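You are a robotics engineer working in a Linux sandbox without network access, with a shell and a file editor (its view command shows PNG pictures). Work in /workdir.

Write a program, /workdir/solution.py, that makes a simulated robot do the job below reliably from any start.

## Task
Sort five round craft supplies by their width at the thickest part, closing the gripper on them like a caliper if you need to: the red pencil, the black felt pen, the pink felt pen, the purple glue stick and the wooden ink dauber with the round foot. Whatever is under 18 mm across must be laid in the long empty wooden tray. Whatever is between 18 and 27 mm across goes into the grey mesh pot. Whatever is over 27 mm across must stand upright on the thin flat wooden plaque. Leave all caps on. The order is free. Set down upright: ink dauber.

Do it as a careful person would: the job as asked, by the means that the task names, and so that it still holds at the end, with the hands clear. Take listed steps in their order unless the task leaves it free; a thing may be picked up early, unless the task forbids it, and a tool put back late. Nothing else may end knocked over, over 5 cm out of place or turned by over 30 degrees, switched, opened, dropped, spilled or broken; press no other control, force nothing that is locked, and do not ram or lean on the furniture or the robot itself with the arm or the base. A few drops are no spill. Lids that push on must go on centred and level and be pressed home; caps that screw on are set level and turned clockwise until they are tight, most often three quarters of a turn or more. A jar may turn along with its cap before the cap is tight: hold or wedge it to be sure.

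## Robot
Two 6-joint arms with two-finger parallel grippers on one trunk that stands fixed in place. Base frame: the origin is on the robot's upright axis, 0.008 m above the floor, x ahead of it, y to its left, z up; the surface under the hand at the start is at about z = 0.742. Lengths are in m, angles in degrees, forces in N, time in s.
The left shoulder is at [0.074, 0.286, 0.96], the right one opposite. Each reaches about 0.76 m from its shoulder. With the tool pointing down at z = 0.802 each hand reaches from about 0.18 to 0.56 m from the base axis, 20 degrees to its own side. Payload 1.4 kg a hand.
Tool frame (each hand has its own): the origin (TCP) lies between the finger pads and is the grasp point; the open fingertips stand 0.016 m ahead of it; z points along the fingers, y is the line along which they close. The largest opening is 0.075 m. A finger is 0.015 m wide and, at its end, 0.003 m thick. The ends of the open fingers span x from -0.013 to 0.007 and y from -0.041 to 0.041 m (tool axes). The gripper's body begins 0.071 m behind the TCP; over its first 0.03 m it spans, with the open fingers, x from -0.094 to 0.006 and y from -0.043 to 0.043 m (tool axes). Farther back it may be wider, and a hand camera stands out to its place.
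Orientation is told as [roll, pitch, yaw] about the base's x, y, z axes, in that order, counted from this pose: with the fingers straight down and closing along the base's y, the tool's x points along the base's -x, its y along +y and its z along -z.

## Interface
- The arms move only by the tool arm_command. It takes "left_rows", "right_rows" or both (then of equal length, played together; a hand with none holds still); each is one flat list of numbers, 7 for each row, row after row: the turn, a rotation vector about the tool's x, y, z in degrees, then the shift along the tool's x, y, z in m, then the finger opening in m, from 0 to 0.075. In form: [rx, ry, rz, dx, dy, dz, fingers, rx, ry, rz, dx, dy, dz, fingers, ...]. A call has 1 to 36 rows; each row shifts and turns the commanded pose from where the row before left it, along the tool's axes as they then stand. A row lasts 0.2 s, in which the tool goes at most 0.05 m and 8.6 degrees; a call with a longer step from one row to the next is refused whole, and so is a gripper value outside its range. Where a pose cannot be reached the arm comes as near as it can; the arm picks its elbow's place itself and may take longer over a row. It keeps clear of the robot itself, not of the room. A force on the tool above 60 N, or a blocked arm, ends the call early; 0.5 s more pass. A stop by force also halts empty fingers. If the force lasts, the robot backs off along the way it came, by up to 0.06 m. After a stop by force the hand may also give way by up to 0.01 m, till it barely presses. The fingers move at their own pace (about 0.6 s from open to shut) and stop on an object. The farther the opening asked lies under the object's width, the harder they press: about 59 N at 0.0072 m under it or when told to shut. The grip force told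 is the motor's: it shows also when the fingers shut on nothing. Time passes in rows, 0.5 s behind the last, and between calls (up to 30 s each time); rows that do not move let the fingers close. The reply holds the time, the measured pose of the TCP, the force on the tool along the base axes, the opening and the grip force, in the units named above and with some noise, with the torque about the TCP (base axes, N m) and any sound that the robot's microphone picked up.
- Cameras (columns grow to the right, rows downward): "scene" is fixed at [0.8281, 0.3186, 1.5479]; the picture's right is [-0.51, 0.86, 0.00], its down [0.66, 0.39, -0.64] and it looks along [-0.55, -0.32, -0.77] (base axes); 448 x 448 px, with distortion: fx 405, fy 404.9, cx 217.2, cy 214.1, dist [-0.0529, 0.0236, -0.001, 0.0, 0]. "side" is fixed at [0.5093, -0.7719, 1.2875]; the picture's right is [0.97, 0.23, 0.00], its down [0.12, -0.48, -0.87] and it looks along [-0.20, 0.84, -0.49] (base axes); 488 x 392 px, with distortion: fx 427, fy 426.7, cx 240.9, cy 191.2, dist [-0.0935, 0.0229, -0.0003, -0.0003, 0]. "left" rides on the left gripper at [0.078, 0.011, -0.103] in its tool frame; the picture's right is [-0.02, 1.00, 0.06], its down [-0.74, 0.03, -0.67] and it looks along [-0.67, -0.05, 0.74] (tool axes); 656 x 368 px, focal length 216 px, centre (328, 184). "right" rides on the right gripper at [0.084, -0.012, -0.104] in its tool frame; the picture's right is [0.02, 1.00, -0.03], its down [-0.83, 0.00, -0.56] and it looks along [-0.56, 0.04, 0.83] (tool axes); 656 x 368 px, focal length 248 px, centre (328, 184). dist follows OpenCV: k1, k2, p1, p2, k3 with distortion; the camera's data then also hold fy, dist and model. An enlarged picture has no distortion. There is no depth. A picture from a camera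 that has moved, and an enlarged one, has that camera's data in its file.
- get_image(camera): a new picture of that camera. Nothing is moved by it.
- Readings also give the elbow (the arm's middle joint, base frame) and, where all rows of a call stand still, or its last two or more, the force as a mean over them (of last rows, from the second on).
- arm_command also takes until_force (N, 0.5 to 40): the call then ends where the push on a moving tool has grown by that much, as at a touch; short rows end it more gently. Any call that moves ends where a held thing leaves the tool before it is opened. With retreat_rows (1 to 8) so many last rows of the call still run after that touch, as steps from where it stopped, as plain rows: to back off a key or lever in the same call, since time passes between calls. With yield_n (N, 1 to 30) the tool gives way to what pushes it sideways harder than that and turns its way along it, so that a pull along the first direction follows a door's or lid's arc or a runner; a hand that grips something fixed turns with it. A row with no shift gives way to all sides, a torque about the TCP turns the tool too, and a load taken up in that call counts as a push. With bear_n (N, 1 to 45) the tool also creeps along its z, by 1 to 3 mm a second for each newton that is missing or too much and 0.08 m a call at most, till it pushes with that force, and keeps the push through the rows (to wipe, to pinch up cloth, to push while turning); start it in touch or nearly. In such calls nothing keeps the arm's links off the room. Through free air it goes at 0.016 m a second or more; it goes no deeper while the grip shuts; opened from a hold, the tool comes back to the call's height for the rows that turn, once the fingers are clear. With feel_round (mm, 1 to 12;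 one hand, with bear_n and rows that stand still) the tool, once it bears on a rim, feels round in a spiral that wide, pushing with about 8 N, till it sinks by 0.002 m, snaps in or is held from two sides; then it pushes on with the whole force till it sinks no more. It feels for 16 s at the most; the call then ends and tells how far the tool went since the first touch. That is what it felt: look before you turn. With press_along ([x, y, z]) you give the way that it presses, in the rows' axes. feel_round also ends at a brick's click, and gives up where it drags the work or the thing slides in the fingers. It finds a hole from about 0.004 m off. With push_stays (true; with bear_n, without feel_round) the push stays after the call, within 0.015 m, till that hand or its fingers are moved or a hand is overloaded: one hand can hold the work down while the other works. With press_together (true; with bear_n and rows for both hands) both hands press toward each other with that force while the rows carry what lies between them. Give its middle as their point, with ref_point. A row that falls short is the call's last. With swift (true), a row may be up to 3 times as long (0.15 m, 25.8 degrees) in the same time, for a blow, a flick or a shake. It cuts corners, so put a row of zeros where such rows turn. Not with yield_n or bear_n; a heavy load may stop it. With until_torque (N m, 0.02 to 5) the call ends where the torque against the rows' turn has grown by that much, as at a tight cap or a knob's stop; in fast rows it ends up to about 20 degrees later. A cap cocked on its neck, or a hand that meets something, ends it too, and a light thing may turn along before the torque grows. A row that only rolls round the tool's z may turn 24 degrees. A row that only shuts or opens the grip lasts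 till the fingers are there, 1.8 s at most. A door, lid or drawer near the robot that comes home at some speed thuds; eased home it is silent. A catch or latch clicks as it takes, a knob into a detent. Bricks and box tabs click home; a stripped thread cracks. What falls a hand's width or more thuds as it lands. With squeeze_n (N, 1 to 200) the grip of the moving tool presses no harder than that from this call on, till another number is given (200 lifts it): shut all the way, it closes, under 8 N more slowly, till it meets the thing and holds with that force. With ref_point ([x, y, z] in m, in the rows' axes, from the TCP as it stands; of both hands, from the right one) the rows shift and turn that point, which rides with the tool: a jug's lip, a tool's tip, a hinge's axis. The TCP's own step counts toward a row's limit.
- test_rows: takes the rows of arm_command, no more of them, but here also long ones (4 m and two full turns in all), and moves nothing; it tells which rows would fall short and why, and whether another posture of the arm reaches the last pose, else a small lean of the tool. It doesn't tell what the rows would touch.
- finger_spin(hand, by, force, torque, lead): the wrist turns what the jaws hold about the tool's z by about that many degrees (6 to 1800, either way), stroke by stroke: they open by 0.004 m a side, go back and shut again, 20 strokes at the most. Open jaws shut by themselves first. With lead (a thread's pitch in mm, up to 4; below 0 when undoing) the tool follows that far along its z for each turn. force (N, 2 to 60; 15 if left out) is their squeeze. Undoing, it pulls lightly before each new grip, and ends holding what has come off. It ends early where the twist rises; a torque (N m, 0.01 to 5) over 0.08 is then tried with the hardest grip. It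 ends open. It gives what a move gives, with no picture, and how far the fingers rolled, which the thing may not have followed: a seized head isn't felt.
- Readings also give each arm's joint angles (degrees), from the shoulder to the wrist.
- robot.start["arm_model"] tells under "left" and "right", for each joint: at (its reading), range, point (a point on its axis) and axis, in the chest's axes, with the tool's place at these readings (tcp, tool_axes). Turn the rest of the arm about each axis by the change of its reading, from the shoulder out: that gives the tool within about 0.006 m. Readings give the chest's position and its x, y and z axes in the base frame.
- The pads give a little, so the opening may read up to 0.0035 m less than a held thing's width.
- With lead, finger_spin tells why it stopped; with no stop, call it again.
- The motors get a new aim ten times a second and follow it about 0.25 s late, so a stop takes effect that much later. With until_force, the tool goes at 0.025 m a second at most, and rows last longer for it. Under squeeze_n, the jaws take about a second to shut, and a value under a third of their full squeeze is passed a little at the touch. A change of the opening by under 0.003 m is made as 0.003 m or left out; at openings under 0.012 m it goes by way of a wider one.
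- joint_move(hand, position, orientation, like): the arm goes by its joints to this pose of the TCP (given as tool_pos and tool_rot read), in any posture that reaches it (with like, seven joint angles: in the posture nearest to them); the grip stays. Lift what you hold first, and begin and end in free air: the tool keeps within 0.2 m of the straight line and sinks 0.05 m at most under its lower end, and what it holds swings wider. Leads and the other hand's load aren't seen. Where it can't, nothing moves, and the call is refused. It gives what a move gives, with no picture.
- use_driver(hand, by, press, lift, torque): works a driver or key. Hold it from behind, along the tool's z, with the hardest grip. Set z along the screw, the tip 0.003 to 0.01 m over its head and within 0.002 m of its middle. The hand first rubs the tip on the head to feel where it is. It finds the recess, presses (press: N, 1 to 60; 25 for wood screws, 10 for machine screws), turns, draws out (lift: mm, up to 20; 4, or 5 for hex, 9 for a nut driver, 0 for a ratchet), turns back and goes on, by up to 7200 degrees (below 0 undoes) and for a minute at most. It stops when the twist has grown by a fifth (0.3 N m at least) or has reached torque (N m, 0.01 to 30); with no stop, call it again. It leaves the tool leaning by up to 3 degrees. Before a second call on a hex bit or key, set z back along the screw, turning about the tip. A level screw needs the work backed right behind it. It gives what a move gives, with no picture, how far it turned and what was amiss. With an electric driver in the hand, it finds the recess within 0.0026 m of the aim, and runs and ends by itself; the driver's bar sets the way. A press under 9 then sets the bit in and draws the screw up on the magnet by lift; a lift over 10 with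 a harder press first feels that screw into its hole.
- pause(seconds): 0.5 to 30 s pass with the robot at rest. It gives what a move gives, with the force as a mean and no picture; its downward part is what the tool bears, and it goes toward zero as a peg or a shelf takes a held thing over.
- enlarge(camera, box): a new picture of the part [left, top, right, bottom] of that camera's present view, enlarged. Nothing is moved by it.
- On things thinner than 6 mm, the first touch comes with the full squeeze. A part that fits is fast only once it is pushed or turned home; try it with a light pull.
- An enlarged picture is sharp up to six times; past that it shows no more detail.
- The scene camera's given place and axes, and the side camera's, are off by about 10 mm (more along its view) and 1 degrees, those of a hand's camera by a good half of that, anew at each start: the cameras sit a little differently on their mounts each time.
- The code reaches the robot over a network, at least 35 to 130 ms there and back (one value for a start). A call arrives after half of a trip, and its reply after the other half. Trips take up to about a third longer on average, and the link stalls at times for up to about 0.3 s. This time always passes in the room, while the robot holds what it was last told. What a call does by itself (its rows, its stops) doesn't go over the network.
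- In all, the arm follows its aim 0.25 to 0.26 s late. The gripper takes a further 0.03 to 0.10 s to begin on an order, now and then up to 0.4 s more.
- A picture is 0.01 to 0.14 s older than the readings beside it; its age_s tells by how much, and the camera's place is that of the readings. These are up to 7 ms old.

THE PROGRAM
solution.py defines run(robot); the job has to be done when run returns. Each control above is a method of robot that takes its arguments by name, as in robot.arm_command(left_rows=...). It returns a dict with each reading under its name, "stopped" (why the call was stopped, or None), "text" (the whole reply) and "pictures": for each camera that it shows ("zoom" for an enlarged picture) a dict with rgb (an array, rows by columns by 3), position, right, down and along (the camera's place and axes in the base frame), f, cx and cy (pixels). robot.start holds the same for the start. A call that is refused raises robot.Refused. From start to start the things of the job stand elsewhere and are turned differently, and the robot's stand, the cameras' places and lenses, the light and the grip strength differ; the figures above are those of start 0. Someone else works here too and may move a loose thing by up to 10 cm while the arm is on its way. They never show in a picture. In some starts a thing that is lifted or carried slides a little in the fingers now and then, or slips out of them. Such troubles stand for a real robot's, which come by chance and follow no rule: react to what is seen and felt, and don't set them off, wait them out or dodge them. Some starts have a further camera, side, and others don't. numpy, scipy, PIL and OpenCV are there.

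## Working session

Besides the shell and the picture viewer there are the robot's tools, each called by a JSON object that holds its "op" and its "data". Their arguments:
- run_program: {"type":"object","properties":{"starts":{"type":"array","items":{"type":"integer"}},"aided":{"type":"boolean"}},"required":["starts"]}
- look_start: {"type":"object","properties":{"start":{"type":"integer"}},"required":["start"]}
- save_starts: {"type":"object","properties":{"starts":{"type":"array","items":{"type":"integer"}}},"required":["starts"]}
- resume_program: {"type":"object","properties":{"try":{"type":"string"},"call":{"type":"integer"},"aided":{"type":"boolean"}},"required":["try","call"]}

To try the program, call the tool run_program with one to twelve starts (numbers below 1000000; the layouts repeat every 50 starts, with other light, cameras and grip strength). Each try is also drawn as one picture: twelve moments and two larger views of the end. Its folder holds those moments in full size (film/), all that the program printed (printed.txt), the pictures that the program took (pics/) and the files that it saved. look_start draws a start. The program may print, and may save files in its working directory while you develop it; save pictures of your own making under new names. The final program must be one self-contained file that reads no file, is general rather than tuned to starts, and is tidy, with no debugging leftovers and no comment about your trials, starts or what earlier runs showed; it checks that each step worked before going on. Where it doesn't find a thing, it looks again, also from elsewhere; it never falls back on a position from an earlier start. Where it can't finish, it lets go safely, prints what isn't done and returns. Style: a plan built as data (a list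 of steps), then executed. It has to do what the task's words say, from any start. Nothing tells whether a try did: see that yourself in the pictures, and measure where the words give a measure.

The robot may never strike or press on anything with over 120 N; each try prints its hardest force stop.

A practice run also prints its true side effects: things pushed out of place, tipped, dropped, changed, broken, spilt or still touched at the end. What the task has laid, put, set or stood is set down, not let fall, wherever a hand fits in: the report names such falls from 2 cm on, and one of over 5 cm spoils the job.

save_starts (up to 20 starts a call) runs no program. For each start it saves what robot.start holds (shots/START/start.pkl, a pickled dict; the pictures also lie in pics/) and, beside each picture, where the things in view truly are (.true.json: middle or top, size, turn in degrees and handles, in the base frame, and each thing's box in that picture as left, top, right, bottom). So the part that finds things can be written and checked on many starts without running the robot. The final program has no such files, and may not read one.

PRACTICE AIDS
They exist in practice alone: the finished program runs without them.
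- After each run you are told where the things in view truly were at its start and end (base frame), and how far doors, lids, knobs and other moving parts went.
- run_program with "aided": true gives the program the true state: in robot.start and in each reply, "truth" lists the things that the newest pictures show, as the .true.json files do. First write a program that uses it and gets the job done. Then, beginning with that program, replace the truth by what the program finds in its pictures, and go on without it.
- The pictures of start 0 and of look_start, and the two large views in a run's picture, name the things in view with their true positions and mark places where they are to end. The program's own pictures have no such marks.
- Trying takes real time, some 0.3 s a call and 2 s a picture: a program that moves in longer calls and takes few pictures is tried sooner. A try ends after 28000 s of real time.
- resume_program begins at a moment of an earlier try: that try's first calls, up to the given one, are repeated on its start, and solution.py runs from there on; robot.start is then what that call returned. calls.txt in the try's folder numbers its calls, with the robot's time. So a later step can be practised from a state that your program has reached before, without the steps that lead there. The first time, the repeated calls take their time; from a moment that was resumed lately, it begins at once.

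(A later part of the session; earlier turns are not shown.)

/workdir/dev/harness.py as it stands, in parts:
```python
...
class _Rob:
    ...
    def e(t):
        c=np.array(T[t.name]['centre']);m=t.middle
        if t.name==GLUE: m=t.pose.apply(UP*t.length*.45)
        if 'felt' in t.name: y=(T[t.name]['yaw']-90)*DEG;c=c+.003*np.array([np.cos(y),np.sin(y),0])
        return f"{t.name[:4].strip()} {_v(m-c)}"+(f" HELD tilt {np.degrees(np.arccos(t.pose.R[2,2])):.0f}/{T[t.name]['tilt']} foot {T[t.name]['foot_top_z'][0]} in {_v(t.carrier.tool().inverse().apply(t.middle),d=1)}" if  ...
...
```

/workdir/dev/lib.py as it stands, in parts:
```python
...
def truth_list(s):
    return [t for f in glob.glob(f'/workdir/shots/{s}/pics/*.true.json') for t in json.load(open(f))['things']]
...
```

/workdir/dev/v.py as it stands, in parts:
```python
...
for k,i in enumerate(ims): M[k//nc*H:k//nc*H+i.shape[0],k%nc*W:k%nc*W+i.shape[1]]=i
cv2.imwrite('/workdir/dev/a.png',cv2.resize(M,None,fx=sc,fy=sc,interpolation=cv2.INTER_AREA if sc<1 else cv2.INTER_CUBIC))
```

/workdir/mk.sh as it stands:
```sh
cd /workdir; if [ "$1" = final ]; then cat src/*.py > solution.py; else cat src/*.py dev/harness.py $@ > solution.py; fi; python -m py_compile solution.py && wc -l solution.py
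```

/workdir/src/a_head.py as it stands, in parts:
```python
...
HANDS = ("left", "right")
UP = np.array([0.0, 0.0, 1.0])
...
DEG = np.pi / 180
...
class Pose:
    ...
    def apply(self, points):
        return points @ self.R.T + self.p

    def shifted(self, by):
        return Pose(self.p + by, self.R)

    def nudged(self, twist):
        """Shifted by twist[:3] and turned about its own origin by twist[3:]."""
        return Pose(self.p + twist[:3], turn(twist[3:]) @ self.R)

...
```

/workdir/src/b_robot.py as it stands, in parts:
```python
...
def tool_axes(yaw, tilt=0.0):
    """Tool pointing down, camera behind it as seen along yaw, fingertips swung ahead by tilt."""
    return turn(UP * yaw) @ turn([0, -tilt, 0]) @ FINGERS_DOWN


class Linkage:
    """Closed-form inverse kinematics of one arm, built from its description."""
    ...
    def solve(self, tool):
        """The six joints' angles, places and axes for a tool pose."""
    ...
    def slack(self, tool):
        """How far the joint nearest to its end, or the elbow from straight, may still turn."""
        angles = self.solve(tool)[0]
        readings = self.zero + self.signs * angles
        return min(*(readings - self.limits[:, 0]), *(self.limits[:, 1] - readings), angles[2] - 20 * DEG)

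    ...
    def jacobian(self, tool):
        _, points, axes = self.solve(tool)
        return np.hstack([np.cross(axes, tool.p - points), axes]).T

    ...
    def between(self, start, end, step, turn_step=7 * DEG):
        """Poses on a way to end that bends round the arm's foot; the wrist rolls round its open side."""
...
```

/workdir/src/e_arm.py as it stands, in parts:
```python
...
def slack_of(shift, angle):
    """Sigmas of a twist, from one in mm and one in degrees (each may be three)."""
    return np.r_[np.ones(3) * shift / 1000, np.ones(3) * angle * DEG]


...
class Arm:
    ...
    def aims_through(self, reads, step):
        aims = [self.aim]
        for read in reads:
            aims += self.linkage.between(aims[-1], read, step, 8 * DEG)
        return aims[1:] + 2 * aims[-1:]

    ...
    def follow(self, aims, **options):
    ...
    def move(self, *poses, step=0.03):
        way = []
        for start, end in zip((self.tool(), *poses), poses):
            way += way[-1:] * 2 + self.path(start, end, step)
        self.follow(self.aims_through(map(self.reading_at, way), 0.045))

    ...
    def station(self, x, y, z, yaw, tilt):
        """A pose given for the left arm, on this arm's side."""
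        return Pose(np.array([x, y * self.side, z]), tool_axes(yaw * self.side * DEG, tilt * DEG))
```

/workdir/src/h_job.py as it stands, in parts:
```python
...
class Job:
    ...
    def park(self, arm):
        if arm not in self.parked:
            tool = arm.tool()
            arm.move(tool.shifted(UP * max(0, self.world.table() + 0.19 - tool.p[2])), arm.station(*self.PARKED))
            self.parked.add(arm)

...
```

```bash
cd /workdir && grep -v "err table" runs/008_start2/out.txt | grep -B12 -A3 TROUBLE | cut -c1-330; cat > dev/t6.py <<'E'
exec(open('/workdir/dev/lib.py').read())
rows=[]
for s in range(35):
    T={t['name']:t for t in truth_list(s) if 'size' in t}
    rows.append([T[n]['size'][k]*1000 if n in T else 0 for n,k in (('glue stick',0),('glue stick',1),('glue stick',2),('glue stick cap',0),('glue stick cap',1),('ink dauber',0),('ink dauber',2),('pink felt pen',0),('pink felt pen cap',0),('pink felt pen cap',2))])
print(np.array(rows).T.astype(int))
print({t['name'] for s in range(35) for t in truth_list(s)})
E
python dev/t6.py; python - <<'E'
import pickle
s=pickle.load(open('/workdir/shots/0/start.pkl','rb'));m=s['arm_model']['left'];print(m['range'],m['point'])
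E
```

```text
  [27] right 0.1s plaq:95/85 ink:60/100 pot:96/76
STEP pick pink felt pen cpu 11
  approach left 243,-104,757 yaw -7 tilt -0 open 32 dip 20 cost 0.9
    #88 144s r n20 p 261.0,-478.4,970.5 r 2,0,-18 F 2,-2,0 g 39.4/0 
    #89 152s l n36 p 245.6,-107.6,923.1 r 0,-1,-4 F 2,-2,2 g 32.6/0 
    #90 153s l n5 p 245.2,-111.3,836.9 r 0,-1,-4 F 0,1,2 g 32.6/0 
  [28] left 0.1s tray:89/86 pink:100/100 red:99/100 blac:99/100
    #92 156s l n7 p 244.3,-111.9,786.2 r 1,-1,-4 F -1,2,2 g 32.6/0 
    #93 157s l n3 p 243.1,-109.4,784.9 r 2,-1,-4 F -3,7,1 g 32.6/0 
  [29] left 0.1s tray:98/62 pink:98/100 red:93/83 blac:61/100
    #95 158s l n5 p 243.7,-112.0,763.2 r 1,-1,-4 F -0,2,2 g 32.6/0 
    #96 159s l n3 p 243.7,-112.0,763.2 r 1,-1,-4 F -0,1,1 g 32.6/0  left hand out of reach, approached as far as the arm can: row 1 (row 1: the arm would meet the robot's body; short by 0.004 m and 0.0 degrees)
TROUBLE pick pink felt pen the left arm stopped: out of reach
CRASH Traceback (most recent call last):
  File "solution.py", line 1272, in run
    try: _run(_Rob(robot))
[[24 26 25 23 23 22 24 25 22 24 23 24 23 23 25 24 24 24 25 25 22 26 25 25 25 26 25 25 24 25 23 24 24 26 22]
 [24 26 25 23 23 22 24 25 22 24 23 24 23 23 25 24 24 24 25 25 22 26 25 25 25 26 25 25 24 25 23 24 24 26 22]
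 [78 84 82 75 75 74 79 81 74 80 77 80 76 74 82 79 80 79 81 82 73 84 82 82 81 85 81 82 79 82 77 78 79 84 74]
 [24 26 25 23 23 22 24 25 22 24 23 24 23 23 25 24 24 24 25 25 22 26 25 25 25 26 25 25 24 25 23 24 24 26 22]
 [24 26 25 23 23 22 24 25 22 24 23 24 23 23 25 24 24 24 25 25 22 26 25 25 25 26 25 25 24 25 23 24 24 26 22]
 [31 31 31 31 31 31 31 31 31 31 31 31 31 31 31 31 31 31 31 31 31 31 31 31 31 31 31 31 31 31 31 31 31 31 31]
 [65 65 65 65 65 65 65 65 65 65 65 65 65 65 65 65 65 65 65 65 65 65 65 65 65 65 65 65 65 65 65 65 65 65 65]
 [12 12 12 12 12 12 12 12 12 12 12 12 12 12 12 12 12 12 12 12 12 12 12 12 12 12 12 12 12 12 12 12 12 12 12]
 [12 12 12 12 12 12 12 12  0  0  0  0  0  0  0 12  0  0  0  0 12 12 12  0  0  0 12  0 12  0 12 12 12  0  0]
 [38 38 38 38 38 38 38 38  0  0  0  0  0  0  0 38  0  0  0  0 38 38 38  0  0  0 38  0 38  0 38 38 38  0  0]]
{'ink dauber', 'red pencil', 'shavings tray', 'sharpener crank', 'rubber stamp', 'pencil tray', 'pink felt pen cap', 'ink pad lid', 'plaque 2 face', 'wooden plaque', 'glue stick cap', 'pen pot', 'glue stick', 'bone folder', 'pink felt pen', 'black felt pen cap', 'black felt pen', 'crumpled pink paper ball', 'lilac blossom paper'}
[[-148.0, 173.0], [-88.0, 118.0], [0.0, 0.0], [2.0, 175.0], [-88.0, 88.0], [2.0, 178.0], [-118.0, 118.0]] [[0.06, 0.3, -0.0409], [0.0744, 0.2861, 0.0], [0.0744, 0.2861, 0.0], [0.1299, 0.233, 0.2526], [0.3082, 0.0622, 0.304], [0.3372, 0.0344, 0.2303], [0.309, 0.0617, 0.1947]]
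```

```bash
cd /workdir && cat > dev/x1.py <<'E'
def run(robot):
    _OUT[0]=open('out.txt','w')
    job=Job(robot);rng=np.random.default_rng(0);T=[];F=[]
    for a in job.arms.values(): job.park(a)
    for a in job.arms.values():
        a.opening=0.032
        a.move(a.station(.35,.15,.95,0,0))
        for k in range(260):
            p=Pose(np.array([rng.uniform(.2,.3),a.side*rng.uniform(-.15,.4),rng.uniform(.745,.775)]),tool_axes(rng.uniform(-50,50)*DEG,rng.choice([0,0,10,-10,-20])*DEG))
            if min(a.linkage.slack(p),a.linkage.slack(p.shifted(UP*.1)))<3*DEG: continue
            r=robot.test_rows(**a.rows(a.linkage.between(a.aim,p.shifted(UP*.1),.1,20*DEG)+[p]))
            T.append((a.hand,p.p,p.R,r['text'],a.mount.p))
        for k in range(14):
            while True:
                p=a.station(rng.uniform(.3,.62),rng.uniform(-.1,.35),rng.uniform(.94,.97),rng.uniform(-40,30),rng.uniform(0,40))
                if a.linkage.slack(p.shifted(UP*.02))>8*DEG: break
            goals=[p,p.shifted(-UP*.04)];goals+=[goals[-1].nudged(rng.normal(size=6)*slack_of(3,1)) for _ in range(3)]
            for i,g in enumerate(goals):
                aims=a.aims_through([g],.01 if i else .03)
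                for aa in (aims,aims[-1:])[:2 if i<2 else 1]:
                    try: a.follow(aa)
                    except Trouble as e: print(e)
                    F.append((a.hand,[(q.p,q.R) for q in aa],(a.read.p,a.read.R)))
        job.parked.discard(a);job.park(a)
    _pk.dump((dict(robot.start),T,F),open('x1.pkl','wb'))
E
sh mk.sh dev/x1.py
```

```text
1299 solution.py
```

{"op": "run_program", "data": {"starts": [2,3], "aided": true}}

```text
start 2: the program ran to its end; ended at 328 s after 698 calls; force stops 0; side effects: none; picture: runs/009_start2/film.png
truly, at the start (base frame, m): black felt pen middle [0.29, 0.181, 0.748], turned -97.0 degrees; pencil tray top [0.314, 0.009, 0.745], turned -28.0 degrees; pink felt pen middle [0.247, -0.106, 0.748], turned -97.0 degrees; red pencil middle [0.274, -0.326, 0.746], turned 74.0 degrees; ink dauber middle [0.364, -0.388, 0.774], turned -137.0 degrees; plaque 2 face top [0.464, -0.275, 0.746], turned -148.0 degrees; glue stick middle [0.38, -0.196, 0.783], turned -85.0 degrees; pen pot top [0.498, -0.102, 0.746], turned 23.0 degrees; glue stick cap middle [0.38, -0.196, 0.821], turned -85.0 degrees; black felt pen cap middle [0.24, 0.186, 0.748], turned -97.0 degrees; crumpled pink paper ball middle [0.42, -0.444, 0.755], turned -119.0 degrees; wooden plaque middle [0.464, -0.275, 0.744], turned -148.0 degrees; pink felt pen cap middle [0.197, -0.1, 0.748], turned -97.0 degrees; pen pot middle [0.498, -0.102, 0.791], turned 23.0 degrees; pencil tray middle [0.314, 0.009, 0.748], turned -28.0 degrees; rubber stamp middle [0.628, -0.383, 0.779], turned -134.0 degrees
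truly, at the end (base frame, m): black felt pen middle [0.29, 0.181, 0.748], turned -97.0 degrees; pencil tray top [0.314, 0.009, 0.745], turned -28.0 degrees; pink felt pen middle [0.247, -0.106, 0.748], turned -97.0 degrees; red pencil middle [0.274, -0.326, 0.746], turned 74.0 degrees; ink dauber middle [0.364, -0.388, 0.774], turned -137.0 degrees; plaque 2 face top [0.464, -0.275, 0.746], turned -148.0 degrees; glue stick middle [0.38, -0.196, 0.783], turned -85.0 degrees; pen pot top [0.498, -0.102, 0.746], turned 23.0 degrees; crumpled pink paper ball middle [0.42, -0.444, 0.755], turned -119.0 degrees; glue stick cap middle [0.38, -0.196, 0.821], turned -85.0 degrees; black felt pen cap middle [0.24, 0.186, 0.748], turned -97.0 degrees; wooden plaque middle [0.464, -0.275, 0.744], turned -148.0 degrees; crumpled green paper ball middle [0.558, 0.646, 0.756], turned -120.0 degrees; sharpener crank middle [0.635, -0.527, 0.796], turned to 0.0 degrees (shut 0.0, open 360.0); shavings tray middle [0.629, -0.476, 0.767], turned -97.0 degrees; rubber stamp middle [0.628, -0.383, 0.779], turned -134.0 degrees
truly, parts that move: sharpener crank turns from 0 (shut) to 360 (open) degrees: 0 at the start, 0 to 0 on the way, 0 at the end; ink pad lid turns from 0 (shut) to 120 (open) degrees: -0 at the start, -0 to -0 on the way, -0 at the end

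start 3: the program ran to its end; ended at 329 s after 698 calls; force stops 0; side effects: none; picture: runs/009_start3/film.png
truly, at the start (base frame, m): black felt pen middle [0.313, 0.226, 0.75], turned -93.0 degrees; pencil tray top [0.37, 0.09, 0.747], turned 142.0 degrees; pink felt pen middle [0.289, -0.063, 0.75], turned -93.0 degrees; red pencil middle [0.341, -0.207, 0.748], turned -75.0 degrees; ink dauber middle [0.387, -0.205, 0.777], turned -154.0 degrees; plaque 2 face top [0.542, -0.282, 0.748], turned -133.0 degrees; glue stick middle [0.435, -0.18, 0.782], turned -77.0 degrees; pen pot top [0.472, -0.091, 0.748], turned -87.0 degrees; glue stick cap middle [0.435, -0.18, 0.817], turned -77.0 degrees; black felt pen cap middle [0.263, 0.229, 0.75], turned -93.0 degrees; pink felt pen cap middle [0.239, -0.06, 0.75], turned -93.0 degrees; pen pot middle [0.472, -0.091, 0.793], turned -87.0 degrees; pencil tray middle [0.37, 0.09, 0.75], turned 142.0 degrees; wooden plaque middle [0.542, -0.282, 0.746], turned -133.0 degrees
truly, at the end (base frame, m): black felt pen middle [0.313, 0.226, 0.75], turned -93.0 degrees; pencil tray top [0.37, 0.09, 0.747], turned 142.0 degrees; pink felt pen middle [0.289, -0.063, 0.75], turned -93.0 degrees; red pencil middle [0.341, -0.207, 0.748], turned -75.0 degrees; ink dauber middle [0.387, -0.205, 0.777], turned -154.0 degrees; plaque 2 face top [0.542, -0.282, 0.748], turned -133.0 degrees; glue stick middle [0.435, -0.18, 0.782], turned -77.0 degrees; pen pot top [0.472, -0.091, 0.748], turned -87.0 degrees; black felt pen cap middle [0.263, 0.229, 0.75], turned -93.0 degrees; glue stick cap middle [0.435, -0.18, 0.817], turned -77.0 degrees; wooden plaque middle [0.542, -0.282, 0.746], turned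 -133.0 degrees; crumpled green paper ball middle [0.567, 0.667, 0.757], turned -93.0 degrees; crumpled pink paper ball middle [0.603, -0.385, 0.758], turned -91.0 degrees
truly, parts that move: ink pad lid turns from 0 (shut) to 120 (open) degrees: -0 at the start, -0 to -0 on the way, -0 at the end
```

```bash
cd /workdir && cat > dev/t7.py <<'E'
exec(open('/workdir/dev/lib.py').read())
np.set_printoptions(precision=2)
for s in (2,3):
    st,T,F=pickle.load(open(f'runs/009_start{s}/x1.pkl','rb'))
    rows=[]
    for h,p,R,txt,m in T:
        c=Pose(p,R).apply(m);d=np.hypot(max(c[0]-.145,0),max(c[2]-.835,0))
        rows.append((d*1000,'body' in txt,'every row' in txt,*(c*1000),*(p*1000)))
    rows=np.array(rows);print(len(rows),rows[:,1].sum(),rows[:,2].sum())
    b=rows[rows[:,1]>0];o=rows[rows[:,2]>0]
    print(b[np.argsort(-b[:,0])][:5].astype(int));print(o[np.argsort(o[:,0])][:5].astype(int))
    for hand in HANDS:
        L=Linkage(st['arm_model'][hand],np.array(st['chest position']))
        prev=None;n=0
        for h,aims,read in F:
            if h!=hand: continue
            qa=L.solve(Pose(*aims[-1]))[0];qr=L.solve(Pose(*read))[0]
            if prev is not None and s==2 and hand=='right' and n<22: print(len(aims),'daim',(qa-prev[0])/DEG,'trail',(qa-qr)/DEG,'mm',((aims[-1][0]-read[0])*1000).round(1));n+=1
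            prev=qa,qr
E
python dev/t7.py
```

```text
496 94.0 402.0
[[  44    1    0  189  371  837  250  298  751]
 [  40    1    0  184  427  842  256  365  756]
 [  40    1    0  185   84  836  264  142  749]
 [  37    1    0  182   20  841  280   13  753]
 [  36    1    0  181 -322  838  255 -258  751]]
[[ 18   0   1 147 361 853 212 316 752]
 [ 19   0   1 130 105 854 208  96 753]
 [ 19   0   1 121 192 854 200 197 754]
 [ 20   0   1 144 144 855 214 103 752]
 [ 20   0   1 140  57 855 233  37 769]]
1 daim [0. 0. 0. 0. 0. 0.] trail [-0.27  0.1   0.36 -0.71 -0.27 -0.03] mm [ 2.1 -2.4 -2.2]
7 daim [ 0.    0.45  8.42 -8.87  0.    0.  ] trail [-0.14  0.29  1.09 -0.69 -0.24 -0.06] mm [-2.  -2.2 -6.9]
1 daim [0. 0. 0. 0. 0. 0.] trail [-0.14  0.29  1.09 -0.69 -0.24 -0.06] mm [-2.  -2.2 -6.9]
3 daim [-0.06 -1.86  2.83 -1.99 -0.06  0.05] trail [-0.17 -1.08  0.82 -0.81 -0.08  0.01] mm [ 0.7 -1.3  3.9]
3 daim [ 0.14  2.69 -4.67  3.55  1.04  0.95] trail [-0.13  0.87 -0.52  0.16  0.19  0.09] mm [ 1.2 -0.1 -3.7]
3 daim [ 0.77 -0.54  1.86 -1.29 -2.65  1.39] trail [ 0.18  0.24  0.32 -0.02 -0.26  0.27] mm [-1.6  0.4 -3.2]
7 daim [-15.36 -26.16  27.26  -9.39   5.68 -23.27] trail [-0.34 -0.91  0.5  -0.12  0.28 -0.5 ] mm [-1.9 -1.4  2.4]
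1 daim [0. 0. 0. 0. 0. 0.] trail [-0.34 -0.91  0.5  -0.12  0.28 -0.5 ] mm [-1.9 -1.4  2.4]
7 daim [ 0.    1.98  7.17 -9.15  0.    0.  ] trail [ 0.15  0.57  0.08 -0.32  0.11 -0.08] mm [ 0.4  1.1 -3.3]
1 daim [0. 0. 0. 0. 0. 0.] trail [ 0.15  0.57  0.08 -0.32  0.11 -0.08] mm [ 0.4  1.1 -3.3]
3 daim [-0.23  1.27 -1.14  0.56 -0.03  0.14] trail [ 0.02  0.66 -0.78  0.04  0.03  0.06] mm [3.6 0.  0.2]
3 daim [-0.36 -1.42  1.19 -0.88 -1.08  1.51] trail [ 0.12 -0.7   0.28 -0.16 -0.55  0.66] mm [-0.1 -0.4  2.6]
3 daim [ 0.06 -0.68  0.41  0.79  0.65 -3.1 ] trail [ 0.16 -0.48  0.29  0.28  0.03 -0.12] mm [-2.2  1.   1. ]
7 daim [  6.63  28.47 -51.5   26.04   9.35 -24.07] trail [ 0.4   1.31 -1.09  0.15  0.06 -0.19] mm [ 3.5  3.3 -4.5]
1 daim [0. 0. 0. 0. 0. 0.] trail [ 0.4   1.31 -1.09  0.15  0.06 -0.19] mm [ 3.5  3.3 -4.5]
7 daim [ 0.   -0.21  9.43 -9.22  0.    0.  ] trail [ 0.16  0.46  0.92 -0.71  0.07 -0.16] mm [-1.4  1.2 -7.7]
1 daim [0. 0. 0. 0. 0. 0.] trail [ 0.16  0.47  0.95 -0.73  0.07 -0.16] mm [-1.4  1.2 -7.8]
3 daim [-0.47  3.12 -5.65  5.23 -1.53 -1.31] trail [-0.1   0.37 -0.19  0.03 -0.23 -0.43] mm [ 0.6 -1.7 -1.8]
4 daim [ 0.89 -3.8   7.29 -6.53  1.5   1.74] trail [ 0.05 -1.55  0.91 -0.77  0.42  0.01] mm [0.1 1.6 7.5]
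3 daim [-0.28  0.94 -1.62  1.56 -0.05  0.32] trail [-0.04 -0.64  0.14 -0.23  0.38  0.14] mm [0.7 0.9 4.2]
8 daim [ 14.82  10.32 -22.11  -4.44 -18.55  34.05] trail [-0.01  1.06 -1.33  0.72 -0.28 -0.01] mm [ 1.8 -0.4 -2.8]
1 daim [0. 0. 0. 0. 0. 0.] trail [ 0.    1.07 -1.35  0.73 -0.28 -0.  ] mm [ 1.8 -0.3 -2.8]
496 94.0 402.0
[[ 37   1   0 181 372 840 250 298 751]
 [ 34   1   0 175 186 850 254 121 764]
 [ 34   1   0 178  27 839 280  13 753]
 [ 33   1   0 176 427 845 256 365 756]
 [ 33   1   0 178  87 834 264 142 749]]
[[  18    0    1  143  152  853  214  103  752]
 [  18    0    1  130 -238  853  214 -220  752]
 [  19    0    1  139    1  854  209   50  752]
 [  19    0    1  115   -9  854  200  -23  752]
 [  20    0    1  134   46  855  204   96  753]]
```

```bash
cd /workdir && cat > dev/t7.py <<'E'
exec(open('/workdir/dev/lib.py').read())
np.set_printoptions(precision=2)
import matplotlib;matplotlib.use('Agg');import matplotlib.pyplot as plt
fig,ax=plt.subplots(2,4,figsize=(14,6));ax=ax.ravel()
D=[]
for s in (2,3):
    st,T,F=pickle.load(open(f'runs/009_start{s}/x1.pkl','rb'))
    C=np.array([Pose(p,R).apply(np.array([.081,0,-.103])) for h,p,R,txt,m in T]);b=np.array(['body' in t[3] for t in T])
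    ax[6].plot(C[b,0],C[b,2],'r.',C[~b,0],C[~b,2],'g.',ms=3);ax[7].plot(C[b,1],C[b,2],'r.',ms=3)
    for hand in HANDS:
        L=Linkage(st['arm_model'][hand],np.array(st['chest position']));prev=None;n0=len(D)
        for h,aims,read in F:
            if h!=hand or len(aims)==1: continue
            qa=L.solve(Pose(*aims[-1]))[0];qr=L.solve(Pose(*read))[0]
            if prev is not None and np.linalg.norm(read[0]-prev[2])<.06: D.append((qr-prev[1],prev[0]-prev[1],qa-qr,L.jacobian(Pose(*read))))
            prev=qa,qr,read[0]
        for j in range(6): ax[j].plot([np.clip(d[0][j]/DEG,-4,4) for d in D[n0:]],[d[2][j]/DEG for d in D[n0:]],'.',ms=4)
plt.tight_layout();plt.savefig('dev/a.png',dpi=75)
d,t0,t1,J=map(np.array,zip(*D))
def ev(n,p): e=np.einsum('nij,nj->ni',J,p-t1);print(n,np.sqrt((e**2).mean(0))/slack_of(1,1),abs(e[:,2]).max()*1000)
ev('keep',t0);ev('zero',0*t0)
for eps in (.05,.15,.4):
    w=np.clip(d/(eps*DEG),-1,1);P=0*t0;cs=[]
    for j in range(6):
        A=np.c_[w[:,j]*DEG,t0[:,j]*(1-abs(w[:,j])),abs(t0[:,j])*w[:,j]*(t0[:,j]*w[:,j]>0)];c=np.linalg.lstsq(A,t1[:,j],rcond=None)[0];P[:,j]=A@c;cs.append(c)
    ev(eps,P);print(np.array(cs).T)
E
python dev/t7.py
```

```text
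Traceback (most recent call last):
  File "/workdir/dev/t7.py", line 3, in <module>
    import matplotlib;matplotlib.use('Agg');import matplotlib.pyplot as plt
    ^^^^^^^^^^^^^^^^^
ModuleNotFoundError: No module named 'matplotlib'
```

```bash
cd /workdir && python - <<'E'
s=open('dev/t7.py').read()
s=s.replace("import matplotlib;matplotlib.use('Agg');import matplotlib.pyplot as plt\n","").replace("fig,ax=plt.subplots(2,4,figsize=(14,6));ax=ax.ravel()\n","")
s=s.replace("    ax[6].plot(C[b,0],C[b,2],'r.',C[~b,0],C[~b,2],'g.',ms=3);ax[7].plot(C[b,1],C[b,2],'r.',ms=3)","    print([(x,int(C[b&(abs(C[:,0]*1000-x)<5),2].max(initial=0)*1000),int(C[~b&(abs(C[:,0]*1000-x)<5),2].min(initial=1)*1000)) for x in range(120,220,10)])")
s='\n'.join(l for l in s.split('\n') if 'plt.' not in l and 'ax[j]' not in l)
open('dev/t7.py','w').write(s)
E
python dev/t7.py
```

```text
[(120, 853, 855), (130, 856, 856), (140, 868, 855), (150, 865, 855), (160, 855, 855), (170, 854, 856), (180, 852, 849), (190, 0, 838), (200, 0, 836), (210, 0, 832)]
[(120, 853, 855), (130, 868, 855), (140, 868, 855), (150, 865, 855), (160, 855, 855), (170, 854, 856), (180, 852, 849), (190, 0, 838), (200, 0, 836), (210, 0, 832)]
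keep [2.23 1.53 5.13 0.44 0.66 0.39] 17.49263280047353
zero [1.57 1.18 3.49 0.33 0.46 0.31] 9.057919963267308
0.05 [1.29 0.93 2.5  0.23 0.34 0.2 ] 11.128008547887198
[[ 0.11  0.46  0.41  0.23  0.21  0.2 ]
 [ 0.98  0.25 -0.01 -0.26  1.07  0.92]
 [ 0.22 -0.05  0.01  0.31  0.29  0.2 ]]
0.15 [1.24 0.82 2.39 0.21 0.33 0.18] 11.60500302376447
[[ 0.16  0.52  0.42  0.24  0.26  0.24]
 [ 0.95  0.06 -0.17 -0.22  0.85  0.7 ]
 [ 0.02 -0.05  0.02  0.32  0.19  0.14]]
0.4 [1.28 0.76 2.44 0.21 0.34 0.16] 11.998231877023018
[[ 0.23  0.56  0.42  0.26  0.29  0.29]
 [ 0.73  0.02 -0.26 -0.04  0.69  0.63]
 [-0.24 -0.06  0.04  0.34  0.21  0.08]]
```

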